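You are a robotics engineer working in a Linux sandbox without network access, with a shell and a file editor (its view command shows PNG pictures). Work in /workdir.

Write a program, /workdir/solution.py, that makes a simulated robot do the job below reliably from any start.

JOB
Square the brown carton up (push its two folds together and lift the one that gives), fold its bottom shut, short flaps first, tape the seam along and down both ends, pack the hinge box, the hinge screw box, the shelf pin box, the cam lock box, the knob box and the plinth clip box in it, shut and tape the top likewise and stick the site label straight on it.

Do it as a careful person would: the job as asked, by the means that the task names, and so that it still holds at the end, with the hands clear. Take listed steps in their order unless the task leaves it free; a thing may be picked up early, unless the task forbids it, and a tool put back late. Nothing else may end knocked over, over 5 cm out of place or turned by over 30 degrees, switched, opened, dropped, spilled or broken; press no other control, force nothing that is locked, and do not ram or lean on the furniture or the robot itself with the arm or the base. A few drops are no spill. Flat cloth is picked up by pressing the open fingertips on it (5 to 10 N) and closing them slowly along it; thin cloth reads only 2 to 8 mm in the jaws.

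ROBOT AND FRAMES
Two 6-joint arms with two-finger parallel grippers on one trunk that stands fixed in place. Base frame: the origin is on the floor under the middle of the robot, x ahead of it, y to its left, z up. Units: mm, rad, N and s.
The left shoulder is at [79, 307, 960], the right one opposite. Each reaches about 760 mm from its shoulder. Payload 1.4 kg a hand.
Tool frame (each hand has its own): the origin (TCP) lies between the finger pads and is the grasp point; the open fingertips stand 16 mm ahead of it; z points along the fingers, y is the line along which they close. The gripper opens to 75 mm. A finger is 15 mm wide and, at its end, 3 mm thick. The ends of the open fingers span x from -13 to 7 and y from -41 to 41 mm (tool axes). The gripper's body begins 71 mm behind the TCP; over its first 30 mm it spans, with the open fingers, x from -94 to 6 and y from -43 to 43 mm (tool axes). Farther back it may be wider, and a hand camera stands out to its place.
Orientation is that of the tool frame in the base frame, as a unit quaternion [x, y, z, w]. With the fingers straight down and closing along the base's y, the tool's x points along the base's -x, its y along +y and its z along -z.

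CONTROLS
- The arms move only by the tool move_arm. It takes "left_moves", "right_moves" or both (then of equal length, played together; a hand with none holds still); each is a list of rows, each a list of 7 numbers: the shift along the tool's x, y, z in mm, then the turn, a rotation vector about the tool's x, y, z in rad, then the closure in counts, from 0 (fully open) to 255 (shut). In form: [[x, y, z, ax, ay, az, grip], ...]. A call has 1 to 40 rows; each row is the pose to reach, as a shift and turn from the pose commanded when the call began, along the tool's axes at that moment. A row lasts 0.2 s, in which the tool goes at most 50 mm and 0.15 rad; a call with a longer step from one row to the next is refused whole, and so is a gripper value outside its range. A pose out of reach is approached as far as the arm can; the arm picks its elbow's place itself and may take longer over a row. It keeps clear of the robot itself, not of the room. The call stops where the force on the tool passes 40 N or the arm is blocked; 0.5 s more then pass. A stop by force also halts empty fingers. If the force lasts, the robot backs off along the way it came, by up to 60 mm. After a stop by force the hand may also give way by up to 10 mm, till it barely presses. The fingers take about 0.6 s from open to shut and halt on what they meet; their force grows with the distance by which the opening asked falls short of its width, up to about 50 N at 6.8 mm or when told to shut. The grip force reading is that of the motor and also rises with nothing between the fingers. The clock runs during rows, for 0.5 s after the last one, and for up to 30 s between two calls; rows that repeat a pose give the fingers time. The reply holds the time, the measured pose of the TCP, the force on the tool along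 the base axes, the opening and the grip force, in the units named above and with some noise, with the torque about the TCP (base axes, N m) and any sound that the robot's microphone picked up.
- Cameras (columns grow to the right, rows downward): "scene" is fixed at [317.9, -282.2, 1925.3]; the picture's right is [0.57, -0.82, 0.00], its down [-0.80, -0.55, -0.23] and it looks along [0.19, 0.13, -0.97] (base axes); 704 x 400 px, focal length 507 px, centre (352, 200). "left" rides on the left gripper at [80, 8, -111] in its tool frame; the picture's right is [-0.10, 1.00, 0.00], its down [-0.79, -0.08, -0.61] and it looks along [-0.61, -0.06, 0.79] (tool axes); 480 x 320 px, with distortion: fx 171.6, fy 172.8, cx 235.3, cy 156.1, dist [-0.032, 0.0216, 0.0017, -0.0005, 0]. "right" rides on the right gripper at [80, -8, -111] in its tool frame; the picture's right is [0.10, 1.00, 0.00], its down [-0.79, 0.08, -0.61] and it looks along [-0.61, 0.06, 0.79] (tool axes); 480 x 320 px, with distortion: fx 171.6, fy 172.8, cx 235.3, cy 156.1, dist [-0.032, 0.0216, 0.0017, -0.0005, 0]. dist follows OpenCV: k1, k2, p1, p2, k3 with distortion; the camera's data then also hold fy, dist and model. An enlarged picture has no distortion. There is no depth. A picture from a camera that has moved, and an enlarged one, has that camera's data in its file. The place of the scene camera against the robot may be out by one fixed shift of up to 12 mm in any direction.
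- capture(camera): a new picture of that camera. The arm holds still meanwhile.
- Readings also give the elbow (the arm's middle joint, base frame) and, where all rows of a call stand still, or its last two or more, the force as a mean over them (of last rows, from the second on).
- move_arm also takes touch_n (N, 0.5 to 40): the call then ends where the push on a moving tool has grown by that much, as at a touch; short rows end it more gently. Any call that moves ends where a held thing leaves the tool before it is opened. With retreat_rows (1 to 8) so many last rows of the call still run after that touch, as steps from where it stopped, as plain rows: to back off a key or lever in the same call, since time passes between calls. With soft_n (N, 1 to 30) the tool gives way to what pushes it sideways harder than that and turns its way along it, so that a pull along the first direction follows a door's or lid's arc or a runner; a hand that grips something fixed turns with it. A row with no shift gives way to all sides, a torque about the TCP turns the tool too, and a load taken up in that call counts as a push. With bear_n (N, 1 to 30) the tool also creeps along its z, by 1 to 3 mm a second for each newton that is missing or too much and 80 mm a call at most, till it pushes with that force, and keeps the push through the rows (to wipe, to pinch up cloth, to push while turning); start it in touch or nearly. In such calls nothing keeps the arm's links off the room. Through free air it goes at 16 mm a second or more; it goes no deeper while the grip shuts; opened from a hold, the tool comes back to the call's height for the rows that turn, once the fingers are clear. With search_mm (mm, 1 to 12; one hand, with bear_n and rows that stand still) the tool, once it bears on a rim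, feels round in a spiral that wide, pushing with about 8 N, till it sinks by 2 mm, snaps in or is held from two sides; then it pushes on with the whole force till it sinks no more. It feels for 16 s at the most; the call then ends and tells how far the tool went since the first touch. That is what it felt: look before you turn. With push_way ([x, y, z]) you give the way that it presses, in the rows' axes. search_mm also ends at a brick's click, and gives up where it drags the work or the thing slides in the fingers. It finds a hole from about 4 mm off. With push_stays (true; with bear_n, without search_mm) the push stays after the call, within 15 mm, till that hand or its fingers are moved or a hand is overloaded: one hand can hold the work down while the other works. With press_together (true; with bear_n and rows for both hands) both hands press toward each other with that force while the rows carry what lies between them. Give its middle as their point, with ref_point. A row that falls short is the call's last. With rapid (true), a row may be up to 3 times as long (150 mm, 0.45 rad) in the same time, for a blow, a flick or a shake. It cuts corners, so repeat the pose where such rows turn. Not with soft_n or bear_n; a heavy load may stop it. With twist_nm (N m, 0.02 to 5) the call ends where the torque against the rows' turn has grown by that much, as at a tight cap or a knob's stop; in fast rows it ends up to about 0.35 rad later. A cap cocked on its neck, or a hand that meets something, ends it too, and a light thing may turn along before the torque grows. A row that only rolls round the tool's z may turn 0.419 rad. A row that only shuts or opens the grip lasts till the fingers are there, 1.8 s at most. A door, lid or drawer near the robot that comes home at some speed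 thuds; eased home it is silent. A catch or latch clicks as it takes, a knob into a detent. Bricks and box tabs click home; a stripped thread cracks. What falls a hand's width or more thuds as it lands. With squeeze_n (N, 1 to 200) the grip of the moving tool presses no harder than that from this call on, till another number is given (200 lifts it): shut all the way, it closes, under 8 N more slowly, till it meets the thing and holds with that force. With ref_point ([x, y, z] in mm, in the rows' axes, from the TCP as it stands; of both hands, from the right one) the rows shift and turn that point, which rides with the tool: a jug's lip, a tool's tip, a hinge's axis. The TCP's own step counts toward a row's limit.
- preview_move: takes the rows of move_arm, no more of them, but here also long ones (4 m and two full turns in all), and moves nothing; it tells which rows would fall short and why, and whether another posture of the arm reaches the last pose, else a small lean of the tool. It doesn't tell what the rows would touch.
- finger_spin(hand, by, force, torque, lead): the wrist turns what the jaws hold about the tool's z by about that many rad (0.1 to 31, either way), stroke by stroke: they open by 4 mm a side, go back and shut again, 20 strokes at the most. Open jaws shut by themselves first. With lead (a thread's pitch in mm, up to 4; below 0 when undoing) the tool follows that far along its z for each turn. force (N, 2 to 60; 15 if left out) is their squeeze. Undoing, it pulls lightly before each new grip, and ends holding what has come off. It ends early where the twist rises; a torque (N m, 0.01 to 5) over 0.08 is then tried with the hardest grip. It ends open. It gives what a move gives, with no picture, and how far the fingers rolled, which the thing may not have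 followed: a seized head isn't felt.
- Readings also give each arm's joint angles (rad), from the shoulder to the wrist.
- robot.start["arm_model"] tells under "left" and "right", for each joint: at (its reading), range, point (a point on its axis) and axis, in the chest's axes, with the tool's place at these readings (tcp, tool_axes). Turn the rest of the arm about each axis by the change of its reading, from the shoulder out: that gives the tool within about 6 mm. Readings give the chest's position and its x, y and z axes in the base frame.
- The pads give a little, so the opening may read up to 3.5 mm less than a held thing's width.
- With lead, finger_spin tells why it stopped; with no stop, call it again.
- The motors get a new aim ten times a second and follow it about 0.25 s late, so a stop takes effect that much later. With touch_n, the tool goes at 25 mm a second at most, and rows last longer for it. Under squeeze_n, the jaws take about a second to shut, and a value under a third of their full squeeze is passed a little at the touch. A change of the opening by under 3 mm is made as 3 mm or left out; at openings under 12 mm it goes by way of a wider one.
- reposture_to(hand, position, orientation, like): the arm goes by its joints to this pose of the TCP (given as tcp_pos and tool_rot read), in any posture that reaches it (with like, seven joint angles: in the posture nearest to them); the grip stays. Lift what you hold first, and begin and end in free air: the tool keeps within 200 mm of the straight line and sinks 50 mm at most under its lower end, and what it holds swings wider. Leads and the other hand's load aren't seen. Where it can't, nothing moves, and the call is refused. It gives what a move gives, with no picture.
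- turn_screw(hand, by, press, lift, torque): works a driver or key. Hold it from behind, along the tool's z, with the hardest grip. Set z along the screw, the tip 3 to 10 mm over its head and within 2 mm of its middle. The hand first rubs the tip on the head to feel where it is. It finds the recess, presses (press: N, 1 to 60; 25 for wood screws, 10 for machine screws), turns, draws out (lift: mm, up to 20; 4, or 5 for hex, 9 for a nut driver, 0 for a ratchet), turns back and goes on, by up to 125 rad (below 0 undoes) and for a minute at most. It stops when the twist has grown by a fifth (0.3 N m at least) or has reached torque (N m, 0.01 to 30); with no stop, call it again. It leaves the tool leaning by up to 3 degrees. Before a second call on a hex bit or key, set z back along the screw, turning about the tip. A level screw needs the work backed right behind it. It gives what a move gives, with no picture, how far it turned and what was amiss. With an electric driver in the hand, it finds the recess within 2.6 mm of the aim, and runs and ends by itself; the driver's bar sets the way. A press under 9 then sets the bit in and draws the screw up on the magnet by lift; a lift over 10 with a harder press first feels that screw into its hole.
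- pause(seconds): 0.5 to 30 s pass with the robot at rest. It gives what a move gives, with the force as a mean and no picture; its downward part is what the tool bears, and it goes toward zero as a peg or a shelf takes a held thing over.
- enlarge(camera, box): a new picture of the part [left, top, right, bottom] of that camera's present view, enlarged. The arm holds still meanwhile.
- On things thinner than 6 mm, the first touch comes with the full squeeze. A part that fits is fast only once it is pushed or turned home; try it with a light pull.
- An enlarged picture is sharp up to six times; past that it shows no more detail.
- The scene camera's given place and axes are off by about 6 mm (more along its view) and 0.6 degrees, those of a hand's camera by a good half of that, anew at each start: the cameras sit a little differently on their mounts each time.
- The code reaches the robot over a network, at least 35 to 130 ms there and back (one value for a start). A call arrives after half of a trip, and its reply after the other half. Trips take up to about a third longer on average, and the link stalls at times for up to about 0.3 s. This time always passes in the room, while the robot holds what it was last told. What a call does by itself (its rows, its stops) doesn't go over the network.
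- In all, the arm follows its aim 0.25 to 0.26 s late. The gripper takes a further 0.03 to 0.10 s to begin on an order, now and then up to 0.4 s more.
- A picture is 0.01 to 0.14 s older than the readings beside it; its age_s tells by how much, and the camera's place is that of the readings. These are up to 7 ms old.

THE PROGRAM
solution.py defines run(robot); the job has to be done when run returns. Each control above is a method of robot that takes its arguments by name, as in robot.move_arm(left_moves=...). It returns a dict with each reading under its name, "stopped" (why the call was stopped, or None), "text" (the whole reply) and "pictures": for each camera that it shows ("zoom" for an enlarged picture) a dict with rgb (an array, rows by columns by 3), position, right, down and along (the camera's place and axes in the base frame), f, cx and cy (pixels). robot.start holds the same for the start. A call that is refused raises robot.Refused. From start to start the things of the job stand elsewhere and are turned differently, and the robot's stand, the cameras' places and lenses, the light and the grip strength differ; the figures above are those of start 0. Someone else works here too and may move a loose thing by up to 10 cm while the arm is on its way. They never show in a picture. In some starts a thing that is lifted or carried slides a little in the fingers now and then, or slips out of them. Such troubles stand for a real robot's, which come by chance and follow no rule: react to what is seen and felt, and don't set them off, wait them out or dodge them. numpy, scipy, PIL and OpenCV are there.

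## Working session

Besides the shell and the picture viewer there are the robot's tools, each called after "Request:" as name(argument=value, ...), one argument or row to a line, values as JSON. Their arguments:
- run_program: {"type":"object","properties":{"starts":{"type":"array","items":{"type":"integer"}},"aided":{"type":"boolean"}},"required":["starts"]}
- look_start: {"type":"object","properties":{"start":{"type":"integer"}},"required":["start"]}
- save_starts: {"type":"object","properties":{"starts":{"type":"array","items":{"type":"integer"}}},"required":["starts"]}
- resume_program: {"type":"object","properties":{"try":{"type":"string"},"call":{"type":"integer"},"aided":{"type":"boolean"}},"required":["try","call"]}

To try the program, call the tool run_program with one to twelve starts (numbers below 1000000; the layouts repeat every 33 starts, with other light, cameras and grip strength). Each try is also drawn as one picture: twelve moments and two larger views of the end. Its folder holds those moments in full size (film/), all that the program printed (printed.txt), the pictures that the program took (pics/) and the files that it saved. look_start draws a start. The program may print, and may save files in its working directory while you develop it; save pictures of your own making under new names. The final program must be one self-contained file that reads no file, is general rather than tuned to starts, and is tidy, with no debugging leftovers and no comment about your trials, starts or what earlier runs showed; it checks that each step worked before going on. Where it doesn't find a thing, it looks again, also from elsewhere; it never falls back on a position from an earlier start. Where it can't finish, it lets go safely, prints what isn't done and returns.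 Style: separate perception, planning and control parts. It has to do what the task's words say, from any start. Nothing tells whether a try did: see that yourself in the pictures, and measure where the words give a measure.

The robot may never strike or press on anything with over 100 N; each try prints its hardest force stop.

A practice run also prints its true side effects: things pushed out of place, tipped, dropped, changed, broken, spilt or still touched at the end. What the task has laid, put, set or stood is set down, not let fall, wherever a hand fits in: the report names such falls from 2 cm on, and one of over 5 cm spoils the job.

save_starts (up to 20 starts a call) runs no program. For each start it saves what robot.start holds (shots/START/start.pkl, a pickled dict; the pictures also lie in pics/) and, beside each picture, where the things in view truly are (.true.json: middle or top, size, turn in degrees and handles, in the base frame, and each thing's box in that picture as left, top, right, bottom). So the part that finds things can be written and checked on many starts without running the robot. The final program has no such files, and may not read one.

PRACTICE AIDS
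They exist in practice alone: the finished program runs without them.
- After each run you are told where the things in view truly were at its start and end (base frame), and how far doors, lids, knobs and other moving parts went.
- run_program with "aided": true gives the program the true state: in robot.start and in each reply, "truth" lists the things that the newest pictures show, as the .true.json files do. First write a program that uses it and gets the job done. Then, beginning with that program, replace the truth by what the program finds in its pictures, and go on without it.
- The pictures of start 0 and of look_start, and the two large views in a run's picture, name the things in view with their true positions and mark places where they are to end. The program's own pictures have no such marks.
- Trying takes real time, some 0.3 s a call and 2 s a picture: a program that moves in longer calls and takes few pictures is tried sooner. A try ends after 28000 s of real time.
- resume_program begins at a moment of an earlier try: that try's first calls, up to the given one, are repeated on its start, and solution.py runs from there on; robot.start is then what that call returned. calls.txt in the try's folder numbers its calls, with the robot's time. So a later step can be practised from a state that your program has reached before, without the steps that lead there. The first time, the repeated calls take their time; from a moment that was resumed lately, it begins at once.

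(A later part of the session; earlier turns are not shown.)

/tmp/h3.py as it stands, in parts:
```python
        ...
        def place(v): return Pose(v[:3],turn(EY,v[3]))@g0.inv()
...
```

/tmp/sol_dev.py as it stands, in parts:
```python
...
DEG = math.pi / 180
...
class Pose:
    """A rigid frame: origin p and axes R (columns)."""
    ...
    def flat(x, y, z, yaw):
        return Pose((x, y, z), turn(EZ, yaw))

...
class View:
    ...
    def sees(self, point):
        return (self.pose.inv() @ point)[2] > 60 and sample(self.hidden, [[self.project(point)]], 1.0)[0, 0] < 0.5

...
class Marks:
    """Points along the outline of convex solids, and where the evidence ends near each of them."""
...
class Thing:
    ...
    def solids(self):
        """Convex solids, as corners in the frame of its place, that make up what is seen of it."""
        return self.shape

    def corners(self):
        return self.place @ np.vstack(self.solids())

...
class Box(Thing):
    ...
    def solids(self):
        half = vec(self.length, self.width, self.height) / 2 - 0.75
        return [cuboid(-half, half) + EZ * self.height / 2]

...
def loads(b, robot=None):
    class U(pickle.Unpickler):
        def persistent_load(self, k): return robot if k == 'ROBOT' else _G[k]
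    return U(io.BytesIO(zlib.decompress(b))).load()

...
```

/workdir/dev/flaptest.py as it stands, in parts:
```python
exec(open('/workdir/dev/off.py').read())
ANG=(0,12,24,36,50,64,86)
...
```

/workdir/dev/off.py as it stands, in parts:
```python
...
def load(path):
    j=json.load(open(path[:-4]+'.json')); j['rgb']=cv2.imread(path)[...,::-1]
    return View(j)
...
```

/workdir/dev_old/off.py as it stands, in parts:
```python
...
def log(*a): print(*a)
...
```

View /tmp/m.png

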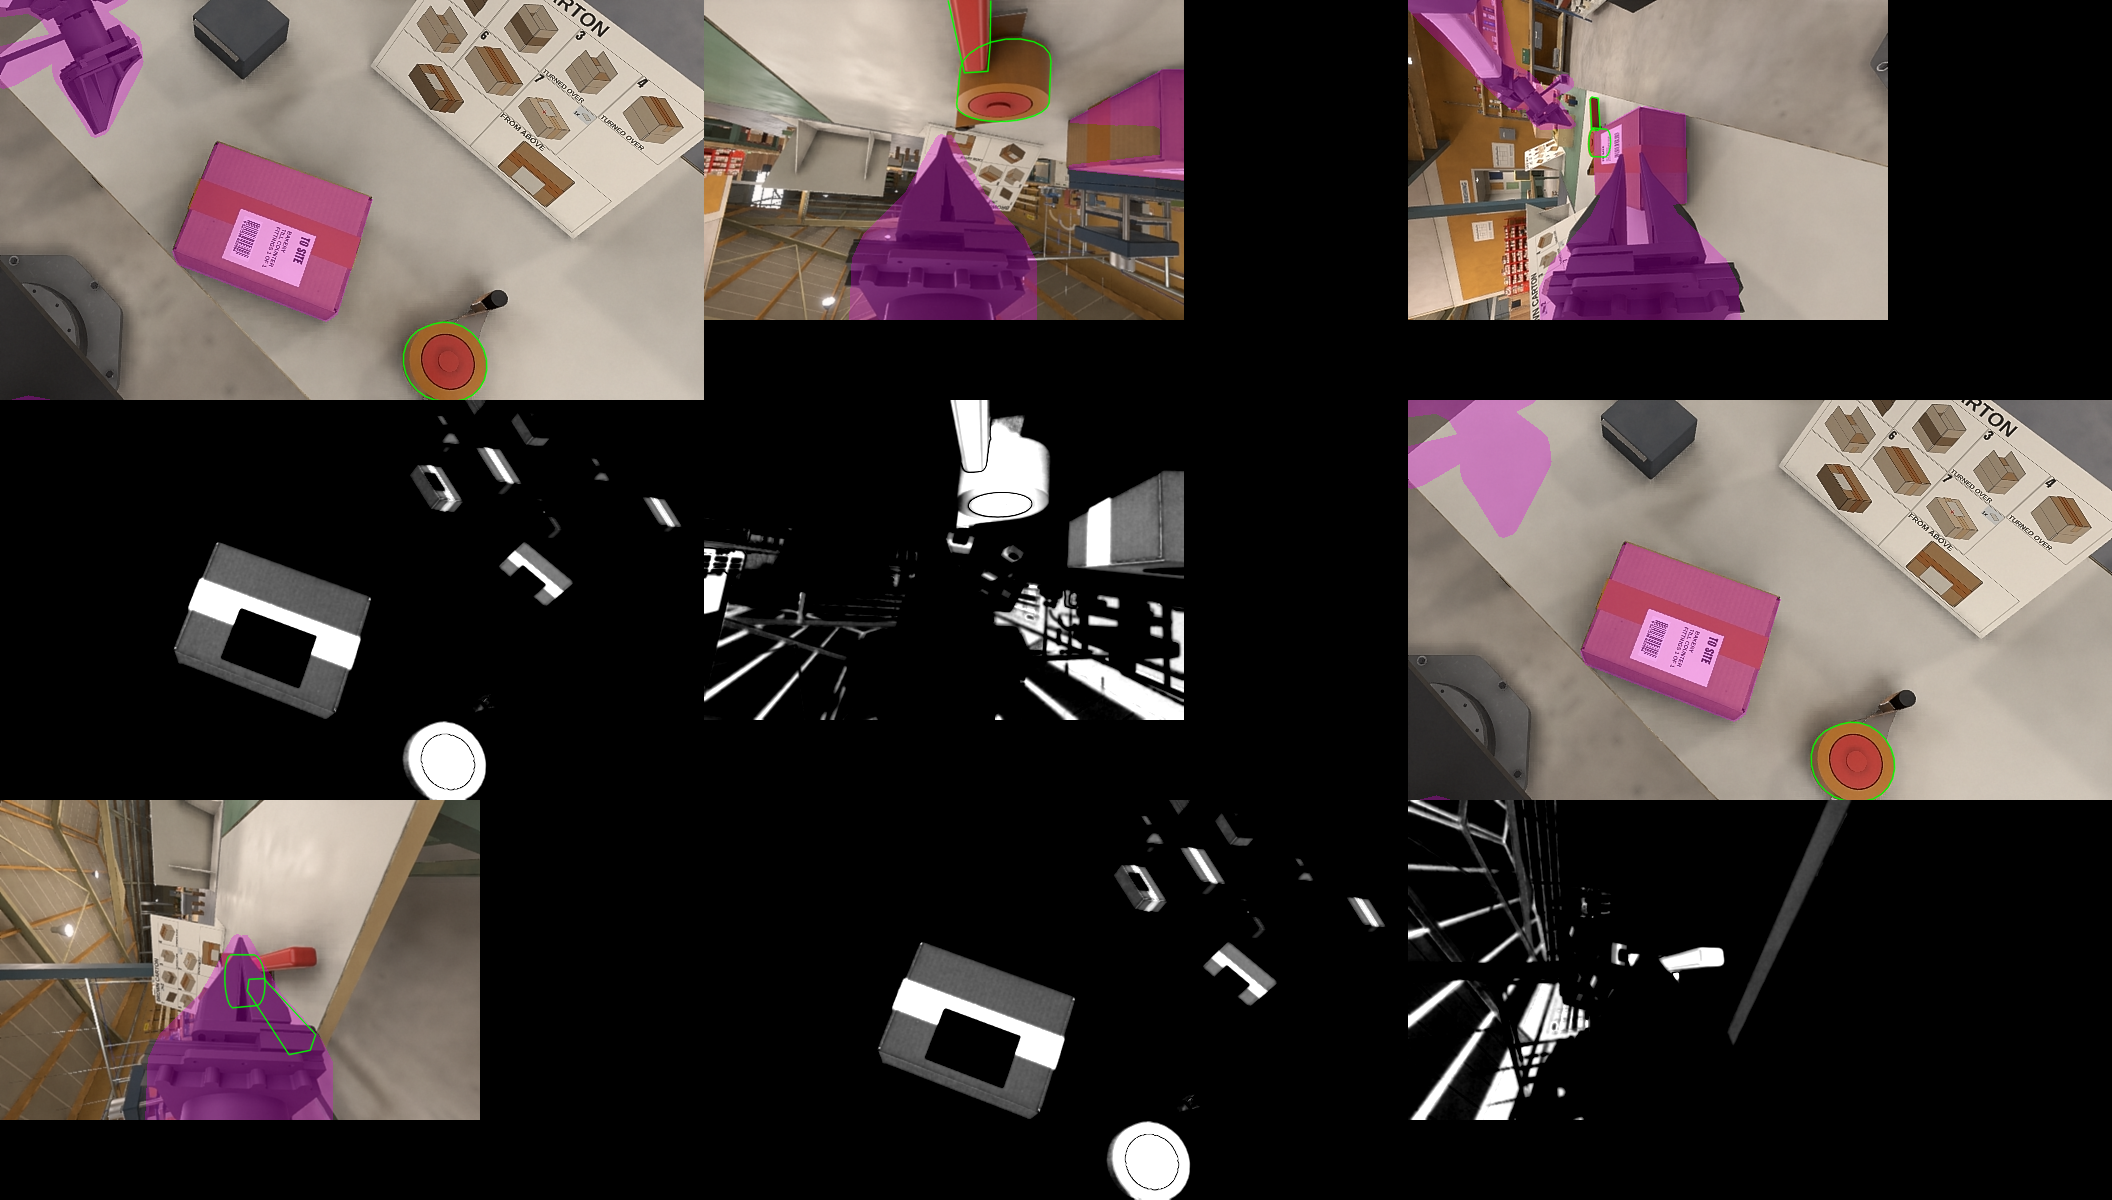

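```bash
cd /workdir/runs; grep -n "checkpoint 10" -A40 138_start166/log.txt | cut -c1-190; grep -n "checkpoint 19" -A22 138_start166/log.txt | cut -c1-190; ls -d */ | while read d; do n=$(ls $d | grep -c 'saw_.*pkl'); [ $n -gt 40 ] && echo -n "$d:$n "; done; df -h /workdir | tail -1
```

```text
137:== checkpoint 10 call 280 t454 -> lay_down
138-plan LayDown(70 70 42) 1.00 LayDown(40 60 42) 1.00
139-[286]  saw carton by srl [0.34, 0.76] at 444,-282/22 moved 3,-1/-1.0 spread 90 flaps 87,86,89,90
140-[289] hang | l tip 391,-132,1004 lag 0,24,-26 push 1,-6,1 g75.0 | r tip 409,-324,1004 lag 10,-25,-10 push 0,6,0 g75.0
141-    truth: carton 377,-235,988 yaw -84.0 tilt 161, fbf 90, lbf 90, lw 89, rbf 90, rw 89
142-[293]  saw carton by s [0.09, 1.0, np.float64(3.0)] at 501,-220/4 moved 1,-1/-0.7 spread 90 flaps 0,1,0,0
143-[293]  saw carton by s [0.03, 0.32, np.float64(29.9)] at 458,-281/4 moved 14,1/-17.6 spread 90 flaps 87,86,89,90
144-[294]  saw carton by s [0.1, 0.96, np.float64(2.9)] at 492,-290/-85 moved -9,-72/-90.4 spread 90 flaps 0,0,-5,0
145-[294]  saw carton by s [0.08, 1.0] at 453,-223/4 moved 10,60/-17.8 spread 89 flaps 87,86,89,90
146-    truth: carton 507,-220,915 yaw -86.0 tilt 180, fbf 90, lbf 90, lw 89, rbf 90, rw 89
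147-TROUBLE 294 the carton did not lie down
148-    truth: carton 507,-220,915 yaw -86.0 tilt 180, fbf 90, lbf 90, lw 89, rbf 90, rw 89
149-[299]  saw carton by s [0.07, 1.0] at 453,-223/4 moved 0,0/0.0 spread 89 flaps 87,86,89,90
150-plan LayDown(70 70 42) 1.00 LayDown(70 60 42) 1.00
151-[304]  saw carton by srl [0.34, 0.46] at 456,-226/5 moved 2,-3/0.4 spread 89 flaps 87,86,88,90
152-[307]  saw carton by srl [0.34, 0.39] at 456,-226/5 moved 3,-3/0.4 spread 90 flaps 87,87,89,90
153-[313]  saw carton by srl [0.31, 0.63] at 455,-224/4 moved 2,-2/0.1 spread 89 flaps 87,85,89,89
154-[319] hang | l tip 389,-154,1025 lag -1,3,-6 push 0,-1,0 g74.8 | r tip 397,-298,1013 lag -1,0,-2 push 0,0,0 g74.8
155-    truth: carton 616,-207,792 yaw -76.0 tilt 90, bw 91, lw 89, rw 89
156-[323]  saw carton by s [0.06, 0.43, np.float64(4.1)] at 530,-225/13 moved 29,-7/7.8 spread 91 flaps 0,1,0,0
157-[323]  saw carton by s [0.02, 0.32, np.float64(7.6)] at 478,-237/13 moved 23,-13/8.7 spread 89 flaps 87,85,89,89
158-[324]  saw carton by s [0.07, 0.95, np.float64(2.9)] at 585,-284/-76 moved 84,-65/-81.0 spread 91 flaps 0,1,-2,0
159-[324]  saw carton by s [0.06, 0.95] at 536,-223/13 moved 81,1/8.6 spread 91 flaps 87,85,89,89
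160-[330]  saw carton by srl [0.38, 0.55] at 584,-240/15 moved 83,-22/9.8 spread 89 flaps 0,-1,1,0
161-[330]  saw carton by srl [0.35, 0.79] at 538,-251/15 moved 83,-27/10.5 spread 91 flaps 86,84,89,88
162-    truth: carton 627,-232,792 yaw -76.0 tilt 90, bw 91, ltf -14, lw 89, rtf -8, rw 89
163-TROUBLE 330 the carton did not lie down
164-    truth: carton 627,-232,792 yaw -76.0 tilt 90, bw 91, ltf -14, lw 89, rtf -8, rw 89
165-[337]  saw carton by srl [0.37, 0.72] at 538,-251/14 moved 0,0/-0.8 spread 90 flaps 86,83,87,87
166-plan LayDown(70 70 42) 1.00 LayDown(50 60 42) 1.00
167-[343]  saw carton by srl [0.32, 0.76] at 539,-251/15 moved 1,0/0.6 spread 92 flaps 87,86,91,90
168-[346] hang | l tip 393,-159,1029 lag 2,-1,-2 push -1,1,1 g74.8 | r tip 398,-298,1015 lag 0,-1,0 push 0,0,0 g74.8
169-    truth: carton 618,-208,792 yaw -82.0 tilt 90, bw 91, lw 89, rtf 2, rw 89
170-[352]  saw carton by srl [0.28, 0.38] at 617,-216/9 moved 117,2/4.0 spread 87 flaps -5,1,1,-3
171-[352]  saw carton by srl [0.28, 0.56] at 537,-215/11 moved -2,36/-4.0 spread 91 flaps 87,87,94,94
172-[355]  saw carton by srl [0.34, 0.4] at 618,-216/9 moved 117,2/4.1 spread 86 flaps -5,0,3,-3
173-[355]  saw carton by srl [0.31, 0.58] at 537,-215/11 moved -2,36/-3.6 spread 90 flaps 87,87,94,95
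174-[360]  saw carton by srl [0.31, 0.41] at 559,-254/33 moved 59,-36/28.5 spread 86 flaps -9,8,3,-9
175-[360]  saw carton by srl [0.28, 0.47] at 517,-275/33 moved -22,-24/18.2 spread 83 flaps 87,87,91,89
176-[365]  saw carton by srl [0.37, 0.55] at 549,-256/34 moved 49,-38/28.5 spread 85 flaps 0,7,11,-10
177-[365]  saw carton by srl [0.32, 0.57] at 517,-276/33 moved -22,-25/18.2 spread 83 flaps 87,87,91,90
389:== checkpoint 19 call 717 t1094 -> stick
390-plan LabelGrasp(15) 1.00
391-[721]  saw site label by sl [0.61, 0.72] at 563,144/20 moved -1,0/-0.2
392-[724] lifted | l tip 529,124,917 lag 1,1,-4 push -1,0,1 g0.2
393-plan LabelLaying(25) 1.00
394-[727]  saw carton by sl [0.24, 0.74] at 502,-274/20 moved 1,-2/-3.6 spread 91 flaps 90,88,88,90
395-[728]  saw site label by s [0.36, 1.0] at 479,-305/-66 moved 5,0/4.0
396-[729] laid | l tip 453,-256,867 lag 1,-1,4 push 0,-1,0 g0.2
397-    truth: carton 592,-246,792 yaw -70.0 tilt 90, btf 90, bw 91, ftf 90, lbf 90, ltf 90, lw 89
398-== checkpoint 20 call 732 t1118 -> smooth
399-[734]  saw site label by sl [0.67, 0.9] at 471,-289/-73 moved 4,-3/-3.3
400-plan Dab(80 90) 1.00
401-[740]  saw carton by srl [0.28, 0.84] at 503,-272/20 moved 1,2/-0.1 spread 91 flaps 90,88,87,89
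402-[749]  saw carton by srl [0.24, 0.79] at 504,-275/20 moved 1,-3/0.0 spread 91 flaps 90,88,88,89
403-[752]  saw site label by srl [0.53, 0.98] at 471,-293/-74 moved 0,-3/-0.6
404-   label -36,-6,2 3.81 {'name': 'site label', 'centre': [477.0, -293.0, 845.0], 'size': [76.0, 114.0, 0.0], 'yaw': -164.0, 'tilt': 0, 'foot_top_z': [844.0, 845.0]}
405-== checkpoint 21 call 753 t1172 -> return_gun
406-plan GunCarry(75 0) 0.98
407-[756]  saw tape gun by rl [0.43, 0.96] at 416,-577/37 moved 4,2/-0.2
408-[759] lifted | r tip 382,-625,771 lag -9,3,-18 push 0,0,1 g21.8
409-[765]  saw tape gun by srl [0.29, 0.85] at 427,-484/-24 moved 3,0/1.0
410-== checkpoint 22 call 766 t1187
069_start4/:61 069_start6/:46 073_start0/:65 073_start1/:62 073_start2/:79 073_start3/:74 073_start8/:78 079_start10/:62 079_start11/:70 079_start5/:79 079_start9/:91 081_start0/:42 081_start1/:72 081_start10/:63 081_start12/:78 081_start14/:75 081_start6/:72 081_start7/:67 085_start12/:69 085_start13/:72 085_start15/:74 085_start16/:68 085_start17/:72 085_start18/:51 085_start19/:70 085_start35/:69 086_start17/:71 086_start18/:78 086_start33/:66 086_start36/:76 086_start37/:66 086_start38/:75 086_start41/:75 086_start42/:72 090_start21/:75 090_start22/:68 091_start34/:77 091_start35/:66 091_start40/:68 091_start43/:62 091_start45/:75 091_start46/:70 091_start49/:68 091_start54/:68 098_start39/:68 098_start44/:72 098_start47/:70 098_start48/:70 098_start50/:66 098_start51/:76 098_start52/:70 098_start53/:71 101_start28/:51 101_start31/:60 102_start25/:81 102_start28/:72 102_start31/:74 102_start6/:75 109_start33/:66 109_start34/:68 109_start36/:66 109_start37/:67 109_start41/:70 109_start42/:72 109_start45/:76 109_start61/:72 111_start30/:74 111_start63/:71 113_start72/:70 113_start76/:66 113_start77/:71 113_start79/:70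 113_start81/:75 113_start82/:69 113_start83/:73 113_start84/:80 121_start104/:71 121_start105/:72 121_start94/:70 121_start95/:83 123_start106/:68 123_start109/:66 123_start110/:82 123_start112/:71 123_start113/:82 123_start114/:70 123_start128/:71 123_start95/:73 126_start110/:45 127_start115/:71 127_start116/:68 127_start117/:92 127_start118/:64 127_start119/:62 127_start120/:64 127_start121/:64 127_start122/:66 130_start123/:66 130_start124/:74 130_start125/:76 130_start126/:64 130_start127/:74 130_start129/:79 130_start130/:70 130_start131/:74 131_start132/:66 131_start133/:73 131_start134/:73 131_start135/:66 131_start136/:68 131_start137/:68 131_start138/:59 131_start139/:75 133_start140/:75 133_start141/:75 133_start142/:70 133_start143/:74 133_start144/:84 133_start145/:68 133_start146/:78 133_start147/:75 138_start165/:68 138_start166/:95 /dev/vda        252G   26G   56G  32% /
```

```bash
cd /workdir/runs; for d in 1[0-3]?_start*; do [ -f $d/log.txt ] && grep -A4 "\] hang" $d/log.txt | grep "saw carton" | head -2 | sed "s/np.float64//; s/ at .*//; s/ saw carton by//" | tr '\n' ' ' | sed "s/^/$d /" && echo; done | grep '\[' | cut -c1-100
```

```text
101_start28 [286]  s [0.43, 0.98] [286]  s [0.33, 0.68] 
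101_start31 [290]  s [0.15, 0.96, (2.6)] [290]  s [0.09, 0.53] 
102_start25 [280]  s [0.37, 0.99, (3.0)] [280]  s [0.28, 0.7] 
102_start28 [286]  s [0.43, 0.98] [286]  s [0.34, 0.64] 
102_start31 [274]  s [0.16, 0.96, (2.6)] [274]  s [0.12, 0.83] 
102_start6 [249]  s [0.41, 1.0] [249]  s [0.23, 0.79] 
109_start33 [273]  s [0.42, 1.0] [273]  s [0.19, 0.35] 
109_start34 [278]  s [0.44, 0.96] [278]  s [0.25, 0.49] 
109_start36 [261]  s [0.39, 0.99] [261]  s [0.27, 0.72] 
109_start37 [265]  s [0.38, 0.99] [265]  s [0.31, 0.4, (2.6)] 
109_start41 [271]  s [0.45, 1.0] [271]  s [0.3, 0.72] 
109_start42 [294]  s [0.43, 0.96] [294]  s [0.34, 0.61] 
109_start45 [294]  s [0.09, 1.0] [294]  s [0.06, 0.86] 
109_start61 [282]  s [0.29, 0.92] [282]  s [0.26, 0.76] 
111_start30 [278]  s [0.13, 0.92, (2.2)] [278]  s [0.06, 0.79] 
111_start63 [270]  s [0.4, 1.0] [270]  s [0.17, 0.57] 
113_start72 [262]  s [0.33, 0.97] [262]  s [0.22, 0.72] 
113_start76 [263]  s [0.38, 0.96] [263]  s [0.32, 0.54] 
113_start77 [273]  s [0.41, 1.0] [273]  s [0.22, 0.81] 
113_start79 [287]  s [0.44, 0.99] [287]  s [0.25, 0.55] 
113_start81 [280]  s [0.37, 0.99] [280]  s [0.22, 0.74] 
113_start82 [291]  s [0.37, 1.0] [291]  s [0.31, 0.68] 
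113_start83 [287]  s [0.38, 0.97] [287]  s [0.32, 0.61] 
113_start84 [299]  s [0.43, 0.89] [299]  s [0.39, 0.5] 
121_start104 [257]  s [0.43, 0.99] [257]  s [0.22, 0.77] 
121_start105 [260]  s [0.44, 1.0] [260]  s [0.21, 0.77] 
121_start94 [285]  s [0.45, 0.99] [285]  s [0.34, 0.76] 
121_start95 [383]  s [0.45, 0.99] [383]  s [0.29, 0.77] 
123_start106 [289]  s [0.45, 0.99] [289]  s [0.22, 0.31, (27.8)] 
123_start109 [275]  s [0.43, 0.99, (1.5)] [275]  s [0.34, 0.77] 
123_start110 [275]  s [0.45, 0.99] [275]  s [0.25, 0.77] 
123_start112 [309]  s [0.42, 0.98] [309]  s [0.27, 0.59] 
123_start113 [379]  s [0.46, 0.99] [379]  s [0.29, 0.79] 
123_start114 [288]  s [0.42, 0.99] [288]  s [0.25, 0.48] 
123_start128 [299]  s [0.45, 1.0] [299]  s [0.22, 0.75] 
123_start95 [299]  s [0.45, 0.99] [299]  s [0.26, 0.75] 
127_start115 [286]  s [0.3, 0.98] [286]  s [0.26, 0.82] 
127_start116 [284]  s [0.45, 0.99] [284]  s [0.35, 0.57] 
127_start117 [329]  s [0.43, 0.88] [329]  s [0.38, 0.51] 
127_start118 [275]  s [0.45, 1.0, (1.7)] [275]  s [0.21, 0.74] 
127_start119 [263]  s [0.45, 1.0] [263]  s [0.27, 0.56] 
127_start120 [263]  s [0.42, 1.0] [263]  s [0.25, 0.48] 
127_start121 [266]  s [0.44, 0.99] [266]  s [0.21, 0.75] 
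127_start122 [275]  s [0.42, 1.0] [275]  s [0.32, 0.56] 
130_start123 [269]  s [0.43, 0.92] [269]  s [0.33, 0.69] 
130_start124 [289]  s [0.38, 1.0] [289]  s [0.31, 0.7] 
130_start125 [309]  s [0.45, 0.99] [309]  s [0.2, 0.69] 
130_start126 [273]  s [0.35, 0.97] [273]  s [0.25, 0.69] 
130_start127 [274]  s [0.37, 1.0] [274]  s [0.29, 0.77] 
130_start129 [263]  s [0.37, 0.99] [263]  s [0.24, 0.43] 
130_start130 [280]  s [0.36, 1.0] [280]  s [0.16, 0.35, (1.8)] 
130_start131 [314]  s [0.39, 0.95] [314]  s [0.29, 0.62] 
131_start132 [265]  s [0.4, 0.99] [265]  s [0.21, 0.63] 
131_start133 [291]  s [0.43, 0.98] [291]  s [0.28, 0.57] 
131_start134 [293]  s [0.45, 1.0] [293]  s [0.31, 0.75] 
131_start135 [275]  s [0.42, 1.0] [275]  s [0.29, 0.39] 
131_start136 [281]  s [0.45, 1.0] [281]  s [0.25, 0.55] 
131_start137 [264]  s [0.45, 0.99] [264]  s [0.21, 0.3, (27.3)] 
131_start138 [262]  s [0.41, 0.99] [262]  s [0.23, 0.66] 
131_start139 [277]  s [0.43, 0.99] [277]  s [0.26, 0.5] 
133_start140 [282]  s [0.46, 0.99, (2.0)] [282]  s [0.29, 0.74] 
133_start141 [291]  s [0.4, 1.0] [291]  s [0.26, 0.81] 
133_start142 [276]  s [0.42, 1.0] [276]  s [0.33, 0.8] 
133_start143 [298]  s [0.44, 0.99] [298]  s [0.22, 0.37, (23.0)] 
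133_start144 [288]  s [0.09, 1.0] [288]  s [0.02, 0.54, (1.5)] 
133_start145 [289]  s [0.4, 1.0] [289]  s [0.31, 0.83] 
133_start146 [294]  s [0.47, 0.99] [294]  s [0.29, 0.6] 
133_start147 [291]  s [0.41, 1.0] [291]  s [0.29, 0.46] 
138_start165 [262]  s [0.41, 0.99] [262]  s [0.19, 0.35, (20.3)] 
138_start166 [293]  s [0.09, 1.0, (3.0)] [293]  s [0.03, 0.32, (29.9)] 
```

```bash
cd /workdir/runs; for d in 09[0-9]_start* 1[0-3]?_start*; do [ -f $d/log.txt ] && grep -q "plan LabelLaying" $d/log.txt && { echo -n "$d "; sed -n '/plan LabelLaying/,/ laid |/p' $d/log.txt | grep -E "saw|plan" | sed -E "s/np.float64//; s/^\[[0-9]+\] +saw (site )?//; s/ at [^ ]+ moved//; s/ spread.*//; s/plan LabelLaying//; s/ by//; s/\[[0-9.]+, /[/" | tr '\n' ';'; grep -E "^   label " $d/log.txt | awk '{printf " -> %s", $3}'; echo; }; done | cut -c1-150
```

```text
090_start21 (25) 1.00;carton sl [0.91] 0,-2/-0.0;label s [0.77, (29.7)] 3,0/4.0;label s [0.77, (29.7)] 3,0/3.8;label sr [0.65] 4,-4/-2.1; -> 0.54
090_start22 (25) 1.00;carton srl [0.84] 0,-1/-0.0;label s [0.89] 1,0/0.2; -> 0.21
091_start34 (25) 1.00;carton srl [0.85] -1,-1/0.4;label s [0.88] 3,1/-0.0; -> 0.41
091_start35 (25) 1.00;carton sl [0.87] 1,0/0.1;label s [0.89] 3,-4/0.3; -> 0.34
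091_start40 (25) 1.00;carton srl [0.86] 0,0/-0.1;label s [0.88] 1,-2/0.4; -> 0.16
091_start43 (25) 1.00;carton sl [0.85] 0,0/0.2;label sr [1.0] 6,-3/-0.5; -> 0.42
091_start45 (45) 1.00;carton srl [0.84] 4,-8/-0.5;label sl [0.74, (1.9)] -7,1/3.4; -> 2.36
091_start46 (25) 1.00;carton srl [0.87] 0,-2/0.4;label s [0.89] 4,1/-0.3; -> 0.31
091_start49 (25) 1.00;carton sl [0.8] -1,-1/0.3;label s [0.87] 6,2/0.2; -> 0.45
091_start54 (25) 1.00;carton sl [0.85] 0,0/-0.2;label s [0.88] 4,-3/0.9; -> 0.29
098_start39 (25) 1.00;carton sl [0.69] 0,0/0.0;label s [1.0] 4,1/0.4; -> 0.47
098_start44 (25) 1.00;carton srl [0.86] 0,-1/-0.2;label sr [1.0, (1.6)] 0,-3/-0.1; -> 0.33
098_start47 (25) 1.00;carton sl [0.85] 0,-1/-0.1;label s [0.88] 1,-3/0.1; -> 0.26
098_start48 (25) 1.00;carton sl [0.86] -1,-1/0.3;label sr [1.0] 8,1/-0.8; -> 0.11
098_start50 (25) 1.00;carton sl [0.86] 0,-1/0.3;label s [0.91] 2,2/-0.6; -> 0.42
098_start51 (25) 1.00;carton sl [0.81] -1,-1/0.7;label s [0.88] 3,5/-0.1; -> 0.68
098_start52 (25) 1.00;carton sl [0.82] 0,0/-0.2;label s [0.97] 0,-2/-0.9; -> 0.04
098_start53 (25) 1.00;carton sl [0.82] 0,-1/0.2;label s [0.86] 0,1/0.2; -> 0.17
102_start28 (25) 1.00;carton sl [0.78] -1,-1/0.5;label s [0.88] 6,1/-0.2; -> 0.68
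102_start31 (25) 1.00;carton sl [0.86] -3,-2/0.3;label s [0.84] 3,-7/-0.3; -> 0.47
102_start6 (25) 1.00;carton sl [0.77] -1,-1/0.2;label s [1.0] 6,1/0.3; -> 0.19
108_start28 (25) 1.00;carton sl [0.79] -1,-1/0.4;label s [1.0] 5,2/-0.1; -> 0.42
109_start33 (25) 1.00;carton sl [0.86] -1,-1/0.3;label s [1.0] 3,1/-0.3; -> 0.38
109_start34 (25) 1.00;carton sl [0.84] -1,0/0.6;label s [1.0] 3,5/-0.8; -> 0.55
109_start36 (35) 1.00;carton srl [0.81] 0,-1/0.5;label sl [0.7] -5,8/0.3; -> 0.55
109_start37 (25) 1.00;carton sl [0.71] -2,-1/0.2;label s [1.0] 2,-2/-0.0; -> 0.02
109_start41 (25) 1.00;carton sl [0.86] 0,0/-0.3;label s [1.0] 6,0/0.2; -> 0.09
109_start42 (25) 1.00;carton sl [0.77] -1,-1/0.6;label s [1.0] 4,1/-0.5; -> 0.55
109_start45 (45) 1.00;carton srl [0.85] 4,-7/-0.5;label sl [0.0, (30.0)] 0,0/0.0;label sl [0.0, (30.0)] 66,141/-48.0;label sl [0.85, (2.8)] -14,18/1.5
109_start61 (25) 1.00;carton sl [0.78] -2,0/-0.3;label s [0.49, (3.6)] 7,6/-1.2;label s [0.47, (3.8)] 7,5/-1.0;label sr [0.85] 4,0/-0.3; -> 0.44
111_start30 (25) 1.00;carton sl [0.84] 2,-1/-0.8;label s [0.84, (1.7)] 4,2/1.6; -> 0.29
111_start63 (25) 1.00;carton sl [0.75] 1,0/-0.6;label s [1.0] 2,-3/0.4; -> 0.64
113_start72 (25) 1.00;carton sl [0.62] -1,0/0.1;label s [1.0] 6,1/-0.9; -> 0.38
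113_start76 (25) 1.00;carton sl [0.7] -2,0/-0.4;label s [1.0] 3,-2/0.8; -> 0.52
113_start77 (25) 1.00;carton sl [0.8] 0,-1/-0.2;label s [1.0] -2,-1/0.3; -> 0.27
113_start79 (25) 1.00;carton sl [0.86] 0,-1/-0.2;label s [1.0] 2,0/0.5; -> 0.06
113_start81 (25) 1.00;carton sl [0.87] 0,0/0.0;label s [1.0] 3,-2/0.2; -> 0.10
113_start82 (25) 1.00;carton sl [0.76] -1,0/0.1;label s [1.0] 4,-4/-0.3; -> 0.28
113_start83 (25) 1.00;carton sl [0.7] -2,-1/-0.0;label s [1.0] 1,2/0.4; -> 0.15
113_start84 (25) 1.00;carton sl [0.73] -2,-1/1.4;label s [0.88] 5,-1/-0.4; -> 0.98
121_start104 (25) 1.00;carton sl [0.78] -1,-1/0.2;label s [1.0] 4,4/-0.2; -> 0.04
121_start105 (25) 1.00;carton sl [0.63] -1,0/0.1;label s [1.0] 8,1/0.1; -> 0.42
121_start94 (25) 1.00;carton sl [0.73] -1,-1/0.7;label s [1.0] 4,0/-0.5; -> 0.75
121_start95 (25) 1.00;carton sl [0.78] 0,-1/0.1;label s [1.0] 5,2/0.0; -> 0.40
123_start106 (25) 1.00;carton sl [0.82] 0,0/-0.0;label s [1.0] 1,2/0.1; -> 0.07
123_start109 (25) 1.00;carton sl [0.83] -1,0/0.1;label s [0.97] 5,2/-0.3; -> 0.07
123_start110 (25) 1.00;carton srl [0.85] 0,-1/-0.2;label sr [-0.11, 0.0, (30.0)] 0,0/0.0;label sr [0.22, (7.3)] 98,-96/3.7;label sr [0.14, (8.4)] 25,-
123_start112 (25) 1.00;carton sl [0.74] -1,-1/0.6;label s [1.0] 5,0/-0.2; -> 0.29
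123_start113 (25) 1.00;carton sl [0.75] 1,-1/-0.1;label s [1.0] 1,-2/0.3; -> 0.21
123_start114 (25) 1.00;carton sl [0.8] -1,-1/0.4;label s [1.0] 6,1/-0.2; -> 0.18
123_start128 (25) 1.00;carton sl [0.87] 0,0/-0.2;label s [1.0] 3,0/0.2; -> 0.37
123_start95 (25) 1.00;carton sl [0.77] 0,-1/0.2;label s [1.0] 2,0/-0.1; -> 0.38
126_start110 (25) 1.00;carton sl [0.79] -1,-1/0.2;label s [1.0] 3,0/-0.4; -> 0.09
127_start115 (25) 1.00;carton sl [0.84] -1,0/0.0;label s [1.0] 4,-2/-0.4; -> 0.26
127_start116 (25) 1.00;carton sl [0.76] -1,-1/0.6;label s [1.0] 1,0/-0.9; -> 0.37
127_start117 (25) 1.00;carton sl [0.8] 0,-1/0.5;label s [1.0] 4,6/-0.7; -> 0.03
127_start118 (25) 1.00;carton sl [0.78] -1,-1/-0.1;label s [0.98] 5,3/0.0; -> 0.00
127_start120 (25) 1.00;carton sl [0.79] -1,-1/0.2;label s [1.0] 2,0/-0.0; -> 0.19
127_start121 (25) 1.00;carton sl [0.84] 0,-1/0.0;label s [1.0] 4,1/0.8; -> 0.68
127_start122 (25) 1.00;carton sl [0.79] -1,0/-0.0;label s [1.0] 3,2/0.2; -> 0.11
130_start123 (25) 1.00;carton sl [0.85] 0,0/0.0;label s [1.0] 3,-2/-0.1; -> 0.17
130_start124 (25) 1.00;carton sl [0.8] 1,0/0.0;label s [1.0] 0,-2/-0.1; -> 0.06
130_start125 (25) 1.00;carton sl [0.84] 0,0/0.0;label s [1.0] -1,-2/0.2; -> 0.15
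130_start126 (25) 1.00;carton sl [0.83] 0,0/0.3;label s [1.0] 3,-1/-0.3; -> 0.24
130_start127 (25) 1.00;carton sl [0.86] 0,0/-0.1;label s [1.0] 2,1/-0.2; -> 0.07
130_start129 (25) 1.00;carton sl [0.75] 1,0/0.1;label s [1.0] -1,0/0.1; -> 0.25
130_start130 (25) 1.00;carton sl [0.88] -1,0/0.1;label s [0.97] 2,-1/-0.7; -> 0.11
130_start131 (25) 1.00;carton sl [0.84] 1,-1/-0.2;label s [1.0] 1,3/0.2; -> 0.08
131_start132 (25) 1.00;carton sl [0.85] 0,-1/0.0;label s [1.0] 2,1/-0.4; -> 0.03
131_start133 (25) 1.00;carton sl [0.86] 0,0/0.1;label s [1.0] 4,3/-1.0; -> 0.31
131_start134 (25) 1.00;carton sl [0.85] 0,-1/0.1;label s [1.0] 4,-1/0.3; -> 0.70
131_start135 (45) 1.00;carton srl [0.83] 0,0/0.2;label sl [0.77] -5,3/1.6; -> 0.57
131_start136 (25) 1.00;carton sl [0.76] -1,-1/0.5;label s [1.0] 0,0/-0.4; -> 0.01
131_start137 (25) 1.00;carton sl [0.79] -1,-1/0.3;label s [1.0] -2,0/-0.8; -> 0.18
131_start139 (25) 1.00;carton sl [0.87] 0,0/0.1;label s [1.0] 0,1/0.6; -> 0.20
132_start138 (25) 1.00;carton sl [0.63] -1,1/0.0;label s [0.96] 4,1/-0.9; -> 0.90
133_start140 (25) 1.00;carton sl [0.83] 0,-1/-0.2;label s [1.0] 7,2/0.4; -> 0.56
133_start141 (25) 1.00;carton sl [0.8] -1,0/0.2;label s [1.0] 5,-2/0.1; -> 0.13
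133_start142 (25) 1.00;carton sl [0.84] 0,-1/0.0;label s [1.0] 1,-4/-0.8; -> 0.47
133_start143 (25) 1.00;carton sl [0.81] 0,-1/0.0;label s [1.0] -1,0/-0.5; -> 0.26
133_start144 (45) 1.00;carton srl [0.85] 1,-1/-1.1;label sl [0.0, (30.0)] 0,0/0.0;label sl [0.0, (30.0)] 51,138/-48.0;label sl [0.78, (1.8)] -3,8/3.8;
133_start145 (25) 1.00;carton sl [0.85] 0,-1/0.4;label s [1.0] 0,2/-0.2; -> 0.09
133_start146 (25) 1.00;carton sl [0.83] 0,0/-0.0;label s [1.0] 3,-1/0.2; -> 0.09
133_start147 (25) 1.00;carton sl [0.79] 0,0/-0.1;label s [1.0] 3,1/0.6; -> 0.49
138_start165 (25) 1.00;carton sl [0.86] -1,0/0.1;label s [1.0] 3,-1/0.1; -> 0.19
138_start166 (25) 1.00;carton sl [0.74] 1,-2/-3.6;label s [1.0] 5,0/4.0; -> 3.81
```

```bash
cat > /tmp/w/vis.py <<'E'
exec(open('/workdir/dev/off.py').read())
import re
out=[]
for d in sorted(glob.glob('/workdir/runs/1[0-3]?_start*'))[int(sys.argv[1])::2]:
    if not os.path.exists(d+'/log.txt'): continue
    step='start'; where={}
    for l in open(d+'/log.txt'):
        m=re.match(r'== checkpoint (\d+).*-> (\w+)',l)
        if m: step=m[1]+m[2]
        m=re.match(r'\[(\d+)\]  saw (.*) by (\w+) (\[.*\])',l)
        if m: where[int(m[1])]=(step,m[3],m[4].replace('np.float64',''))
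    for f in sorted(glob.glob(d+'/saw_*.pkl')):
        try: t,V=loads(open(f,'rb').read())
        except Exception as e: continue
        if not isinstance(t,(Carton,Gun)): continue
        S=[t.place@s for s in t.solids()]
        cnt=[len(Marks(v,v.hidden,S,3,t.spacing).strong) for v in V]
        n=int(f[-8:-4]); out.append((t.name,sum(cnt),cnt,os.path.basename(d),n,*where.get(n,('?','',''))))
pickle.dump(out,open(f'/tmp/w/vis{sys.argv[1]}.pkl','wb'))
E
cd /workdir; export OMP_NUM_THREADS=1; (python3 /tmp/w/vis.py 0 & python3 /tmp/w/vis.py 1; wait); python3 - <<'E'
import pickle,numpy as np,collections
o=pickle.load(open('/tmp/w/vis0.pkl','rb'))+pickle.load(open('/tmp/w/vis1.pkl','rb'))
for name in ('carton','tape gun'):
    c=[x for x in o if x[0]==name]; print(name,len(c),np.percentile([x[1] for x in c],[0,1,2,5,10,25,50]))
    by=collections.defaultdict(list)
    for x in c: by[x[5]].append(x[1])
    for k in sorted(by): print('  ',k,len(by[k]),sorted(by[k])[:12])
E
```

```text
carton 2963 [ 31.    77.    92.24 125.   160.   255.5  341.  ]
   01square 212 [180, 209, 214, 227, 230, 233, 235, 237, 237, 240, 246, 255]
   02stand_up 142 [221, 222, 223, 250, 259, 267, 269, 270, 289, 293, 296, 300]
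   04straighten 22 [332, 343, 367, 367, 370, 385, 386, 387, 391, 395, 401, 404]
   05bend_short_flaps 154 [257, 270, 280, 284, 284, 293, 301, 306, 311, 312, 313, 315]
   06tuck_left_flap 142 [305, 317, 339, 342, 347, 347, 348, 350, 350, 350, 351, 355]
   07crease_far_flap 140 [321, 326, 333, 344, 351, 351, 358, 360, 361, 364, 366, 371]
   08seal 376 [72, 73, 78, 110, 119, 120, 125, 146, 148, 149, 157, 161]
   10lay_down 164 [31, 43, 44, 54, 54, 54, 59, 69, 70, 72, 75, 76]
   11stand_up 155 [146, 160, 161, 201, 203, 203, 205, 210, 211, 214, 219, 220]
   12straighten 64 [250, 256, 258, 267, 268, 272, 273, 276, 277, 280, 283, 301]
   13pack 426 [57, 58, 59, 64, 66, 66, 68, 68, 72, 72, 72, 73]
   14straighten 2 [258, 269]
   15bend_short_flaps 141 [209, 225, 252, 257, 258, 264, 272, 272, 274, 274, 275, 276]
   16tuck_left_flap 136 [303, 307, 309, 312, 318, 318, 324, 329, 331, 334, 336, 337]
   17crease_far_flap 147 [194, 204, 205, 206, 210, 210, 213, 214, 214, 215, 216, 216]
   18seal 287 [81, 86, 91, 91, 93, 98, 112, 143, 148, 150, 154, 155]
   19stick 68 [186, 217, 224, 226, 246, 254, 257, 260, 261, 263, 263, 263]
   20smooth 136 [295, 313, 328, 331, 335, 337, 337, 341, 343, 346, 348, 349]
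   start 49 [96, 131, 134, 157, 158, 166, 167, 189, 193, 198, 205, 230]
tape gun 603 [ 50.   54.   57.   67.1  72.   99.  129. ]
   01square 28 [79, 79, 83, 85, 86, 86, 89, 90, 91, 91, 92, 93]
   03park_gun 140 [50, 50, 51, 51, 51, 53, 54, 54, 55, 56, 57, 58]
   08seal 143 [67, 67, 67, 68, 68, 68, 68, 69, 69, 70, 70, 71]
   18seal 144 [56, 57, 66, 66, 67, 67, 67, 68, 68, 70, 70, 70]
   21return_gun 142 [92, 103, 104, 108, 110, 110, 110, 112, 112, 115, 115, 115]
   start 6 [56, 59, 69, 71, 71, 73]
```

```bash
cat > /tmp/w/vis2.py <<'E'
exec(open('/workdir/dev/off.py').read())
import re
def share(t,V): return np.mean([any(v.sees(c) for v in V) for c in t.corners()])
lay=[]
for d in sorted(glob.glob('/workdir/runs/1[0-3]?_start*')):
    if not os.path.exists(d+'/log.txt'): continue
    step='start'; after=False; done=set()
    for l in open(d+'/log.txt'):
        if '] hang' in l: after=True
        m=re.match(r'\[(\d+)\]  saw (.*) by (\w+) (\[.*\]) at (-?\d+),(-?\d+)/(-?\d+) moved (-?\d+),(-?\d+)',l)
        if not m: continue
        n=int(m[1]); f=f'{d}/saw_{n:04d}.pkl'; vals=eval(m[4])
        big=math.hypot(int(m[8]),int(m[9]))>30 and vals[1]>0.72 and (len(vals)<3 or vals[2]<2.5)
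        if (after or big) and n not in done and os.path.exists(f):
            done.add(n)
            try: t,V=loads(open(f,'rb').read())
            except Exception: continue
            if big:
                t.place=Pose.flat(int(m[5]),int(m[6]),t.place.p[2],int(m[7])*DEG); print(os.path.basename(d),n,m[2],m[3],vals,m[8],m[9],round(share(t,V),2))
            else: lay.append((round(share(t,V),2),vals[0]))
            after=False
print(sorted((float(a),b) for a,b in lay))
E
cd /workdir; OMP_NUM_THREADS=1 python3 /tmp/w/vis2.py
```

```text
101_start31 291 carton s [0.15, 0.75] 46 -10 0.34
101_start31 313 carton srl [0.34, 0.8] 28 23 1.0
101_start31 388 cam lock box sl [0.46, 0.83, np.float64(2.1)] -20 40 0.75
101_start31 448 plinth clip box sl [0.28, 1.0] 83 -22 0.25
102_start25 303 carton srl [0.33, 0.82] 44 33 0.92
102_start25 460 cam lock box sl [0.38, 1.0] 1 -39 1.0
102_start25 468 cam lock box sl [0.41, 1.0] 0 -35 1.0
102_start25 476 cam lock box sl [0.42, 1.0] 1 -35 1.0
102_start25 484 cam lock box sl [0.4, 1.0] 0 -36 1.0
102_start25 492 cam lock box sl [0.42, 1.0] 0 -34 1.0
102_start25 500 cam lock box sl [0.41, 1.0] 0 -35 1.0
102_start25 508 cam lock box sl [0.42, 1.0] 0 -35 1.0
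102_start25 516 cam lock box sl [0.41, 1.0] 0 -35 1.0
102_start25 524 cam lock box sl [0.41, 1.0] 0 -35 1.0
102_start25 532 cam lock box sl [0.42, 1.0] 0 -35 1.0
102_start25 540 cam lock box sl [0.42, 1.0] 0 -35 1.0
102_start25 548 cam lock box sl [0.4, 1.0] 0 -36 1.0
102_start25 556 cam lock box sl [0.41, 1.0] 0 -34 1.0
102_start25 564 cam lock box sl [0.4, 1.0] 0 -35 1.0
102_start25 572 cam lock box sl [0.41, 1.0] 0 -35 1.0
102_start28 368 shelf pin box srl [0.5, 0.95] 21 81 0.88
102_start31 297 carton srl [0.33, 0.84] 29 43 1.0
102_start31 329 hinge box sl [0.48, 0.95] 65 32 1.0
102_start31 390 cam lock box sl [0.47, 0.84, np.float64(1.9)] -20 36 0.75
102_start6 307 hinge box srl [0.47, 0.95] 0 -58 1.0
103_start25 462 cam lock box sl [0.39, 1.0] 1 -38 1.0
104_start25 381 hinge box sl [0.45, 1.0] -40 -2 0.88
104_start25 391 hinge box sl [0.32, 0.99] 14 -41 1.0
104_start25 401 cam lock box sl [0.45, 1.0] 35 -22 1.0
104_start25 411 cam lock box sl [0.46, 1.0] 34 -20 1.0
104_start25 421 cam lock box sl [0.36, 0.97] 0 -40 1.0
106_start25 451 cam lock box sl [0.37, 0.78, np.float64(2.0)] -55 2 0.88
109_start33 198 carton srl [0.37, 0.76] -19 25 1.0
109_start37 397 knob box srl [0.41, 0.89] -4 66 1.0
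109_start45 220 carton srl [0.35, 0.78] -20 27 0.89
109_start61 305 hinge box srl [0.38, 0.91] 5 50 1.0
111_start30 279 carton s [0.1, 0.78] 27 55 0.39
113_start81 317 hinge box sl [0.5, 0.82] -13 62 0.75
113_start83 335 hinge box srl [0.33, 0.88] -7 67 1.0
113_start84 224 carton srl [0.37, 0.75] -20 27 0.98
113_start84 357 hinge box srl [0.5, 0.93] -68 13 1.0
121_start104 295 hinge box srl [0.52, 0.92] -44 -65 1.0
123_start114 304 carton srl [0.25, 0.75] 45 -47 0.71
123_start128 352 hinge screw box srl [0.48, 0.74] -80 58 1.0
123_start95 374 hinge screw box srl [0.51, 0.87] -74 67 1.0
127_start116 62 knob box ssrsr [0.41, 0.79] 9 32 1.0
127_start117 310 shelf pin box s [0.07, 1.0, np.float64(1.9)] 45 6 0.38
127_start117 351 shelf pin box srl [0.35, 0.74] -49 -7 1.0
127_start122 291 carton srl [0.23, 0.76] -21 -43 0.92
130_start125 88 carton srl [0.34, 0.74] -10 29 0.93
130_start129 374 hinge screw box srl [0.5, 0.94] 22 61 1.0
130_start130 204 carton srl [0.35, 0.75] -17 28 0.96
130_start130 426 plinth clip box srl [0.52, 1.0] -9 -96 1.0
131_start133 366 hinge screw box srl [0.49, 1.0] 26 -86 1.0
131_start134 95 shelf pin box sl [0.6, 1.0] -48 21 1.0
131_start138 387 cam lock box srl [0.48, 0.91] 88 -12 1.0
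131_start139 323 hinge box srl [0.46, 0.86] -67 -1 0.75
133_start140 386 cam lock box sl [0.55, 1.0] -70 64 1.0
133_start141 452 plinth clip box sl [0.49, 0.82] 39 44 1.0
133_start142 413 knob box sl [0.38, 0.89] -27 14 1.0
133_start143 101 carton srl [0.38, 0.78] -6 78 0.92
133_start146 71 hinge box s [0.46, 1.0] 58 -36 0.62
133_start147 378 hinge screw box srl [0.49, 1.0] -20 -87 1.0
138_start166 294 carton s [0.08, 1.0] 10 60 0.21
138_start166 324 carton s [0.06, 0.95] 81 1 0.12
138_start166 330 carton srl [0.35, 0.79] 83 -27 0.98
138_start166 411 carton srl [0.34, 0.81] -115 -25 1.0
[(0.21, 0.09), (0.25, 0.06), (0.31, 0.09), (0.33, 0.09), (0.35, 0.16), (0.51, 0.13), (0.51, 0.43), (0.52, 0.15), (0.52, 0.33), (0.52, 0.37), (0.54, 0.41), (0.56, 0.35), (0.56, 0.41), (0.58, 0.37), (0.58, 0.4), (0.58, 0.45), (0.59, 0.44), (0.59, 0.45), (0.6, 0.41), (0.6, 0.44), (0.62, 0.45), (0.65, 0.4), (0.66, 0.44), (0.67, 0.45), (0.69, 0.3), (0.7, 0.29), (0.7, 0.4), (0.71, 0.4), (0.74, 0.43), (0.74, 0.45), (0.75, 0.42), (0.75, 0.42), (0.75, 0.43), (0.75, 0.45), (0.75, 0.45), (0.76, 0.42), (0.76, 0.43), (0.78, 0.45), (0.79, 0.36), (0.79, 0.37), (0.79, 0.37), (0.79, 0.41), (0.79, 0.42), (0.79, 0.42), (0.79, 0.43), (0.79, 0.43), (0.79, 0.43), (0.79, 0.43), (0.79, 0.45), (0.8, 0.45), (0.82, 0.39), (0.82, 0.44), (0.83, 0.44), (0.83, 0.45), (0.83, 0.46), (0.86, 0.28), (0.88, 0.38), (0.88, 0.38), (0.9, 0.45), (0.92, 0.37), (0.92, 0.38), (0.92, 0.41), (0.92, 0.43), (0.93, 0.38), (0.95, 0.39), (0.95, 0.42), (0.99, 0.43), (1.0, 0.42), (1.0, 0.45), (1.0, 0.45), (1.0, 0.46), (1.0, 0.47)]
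```

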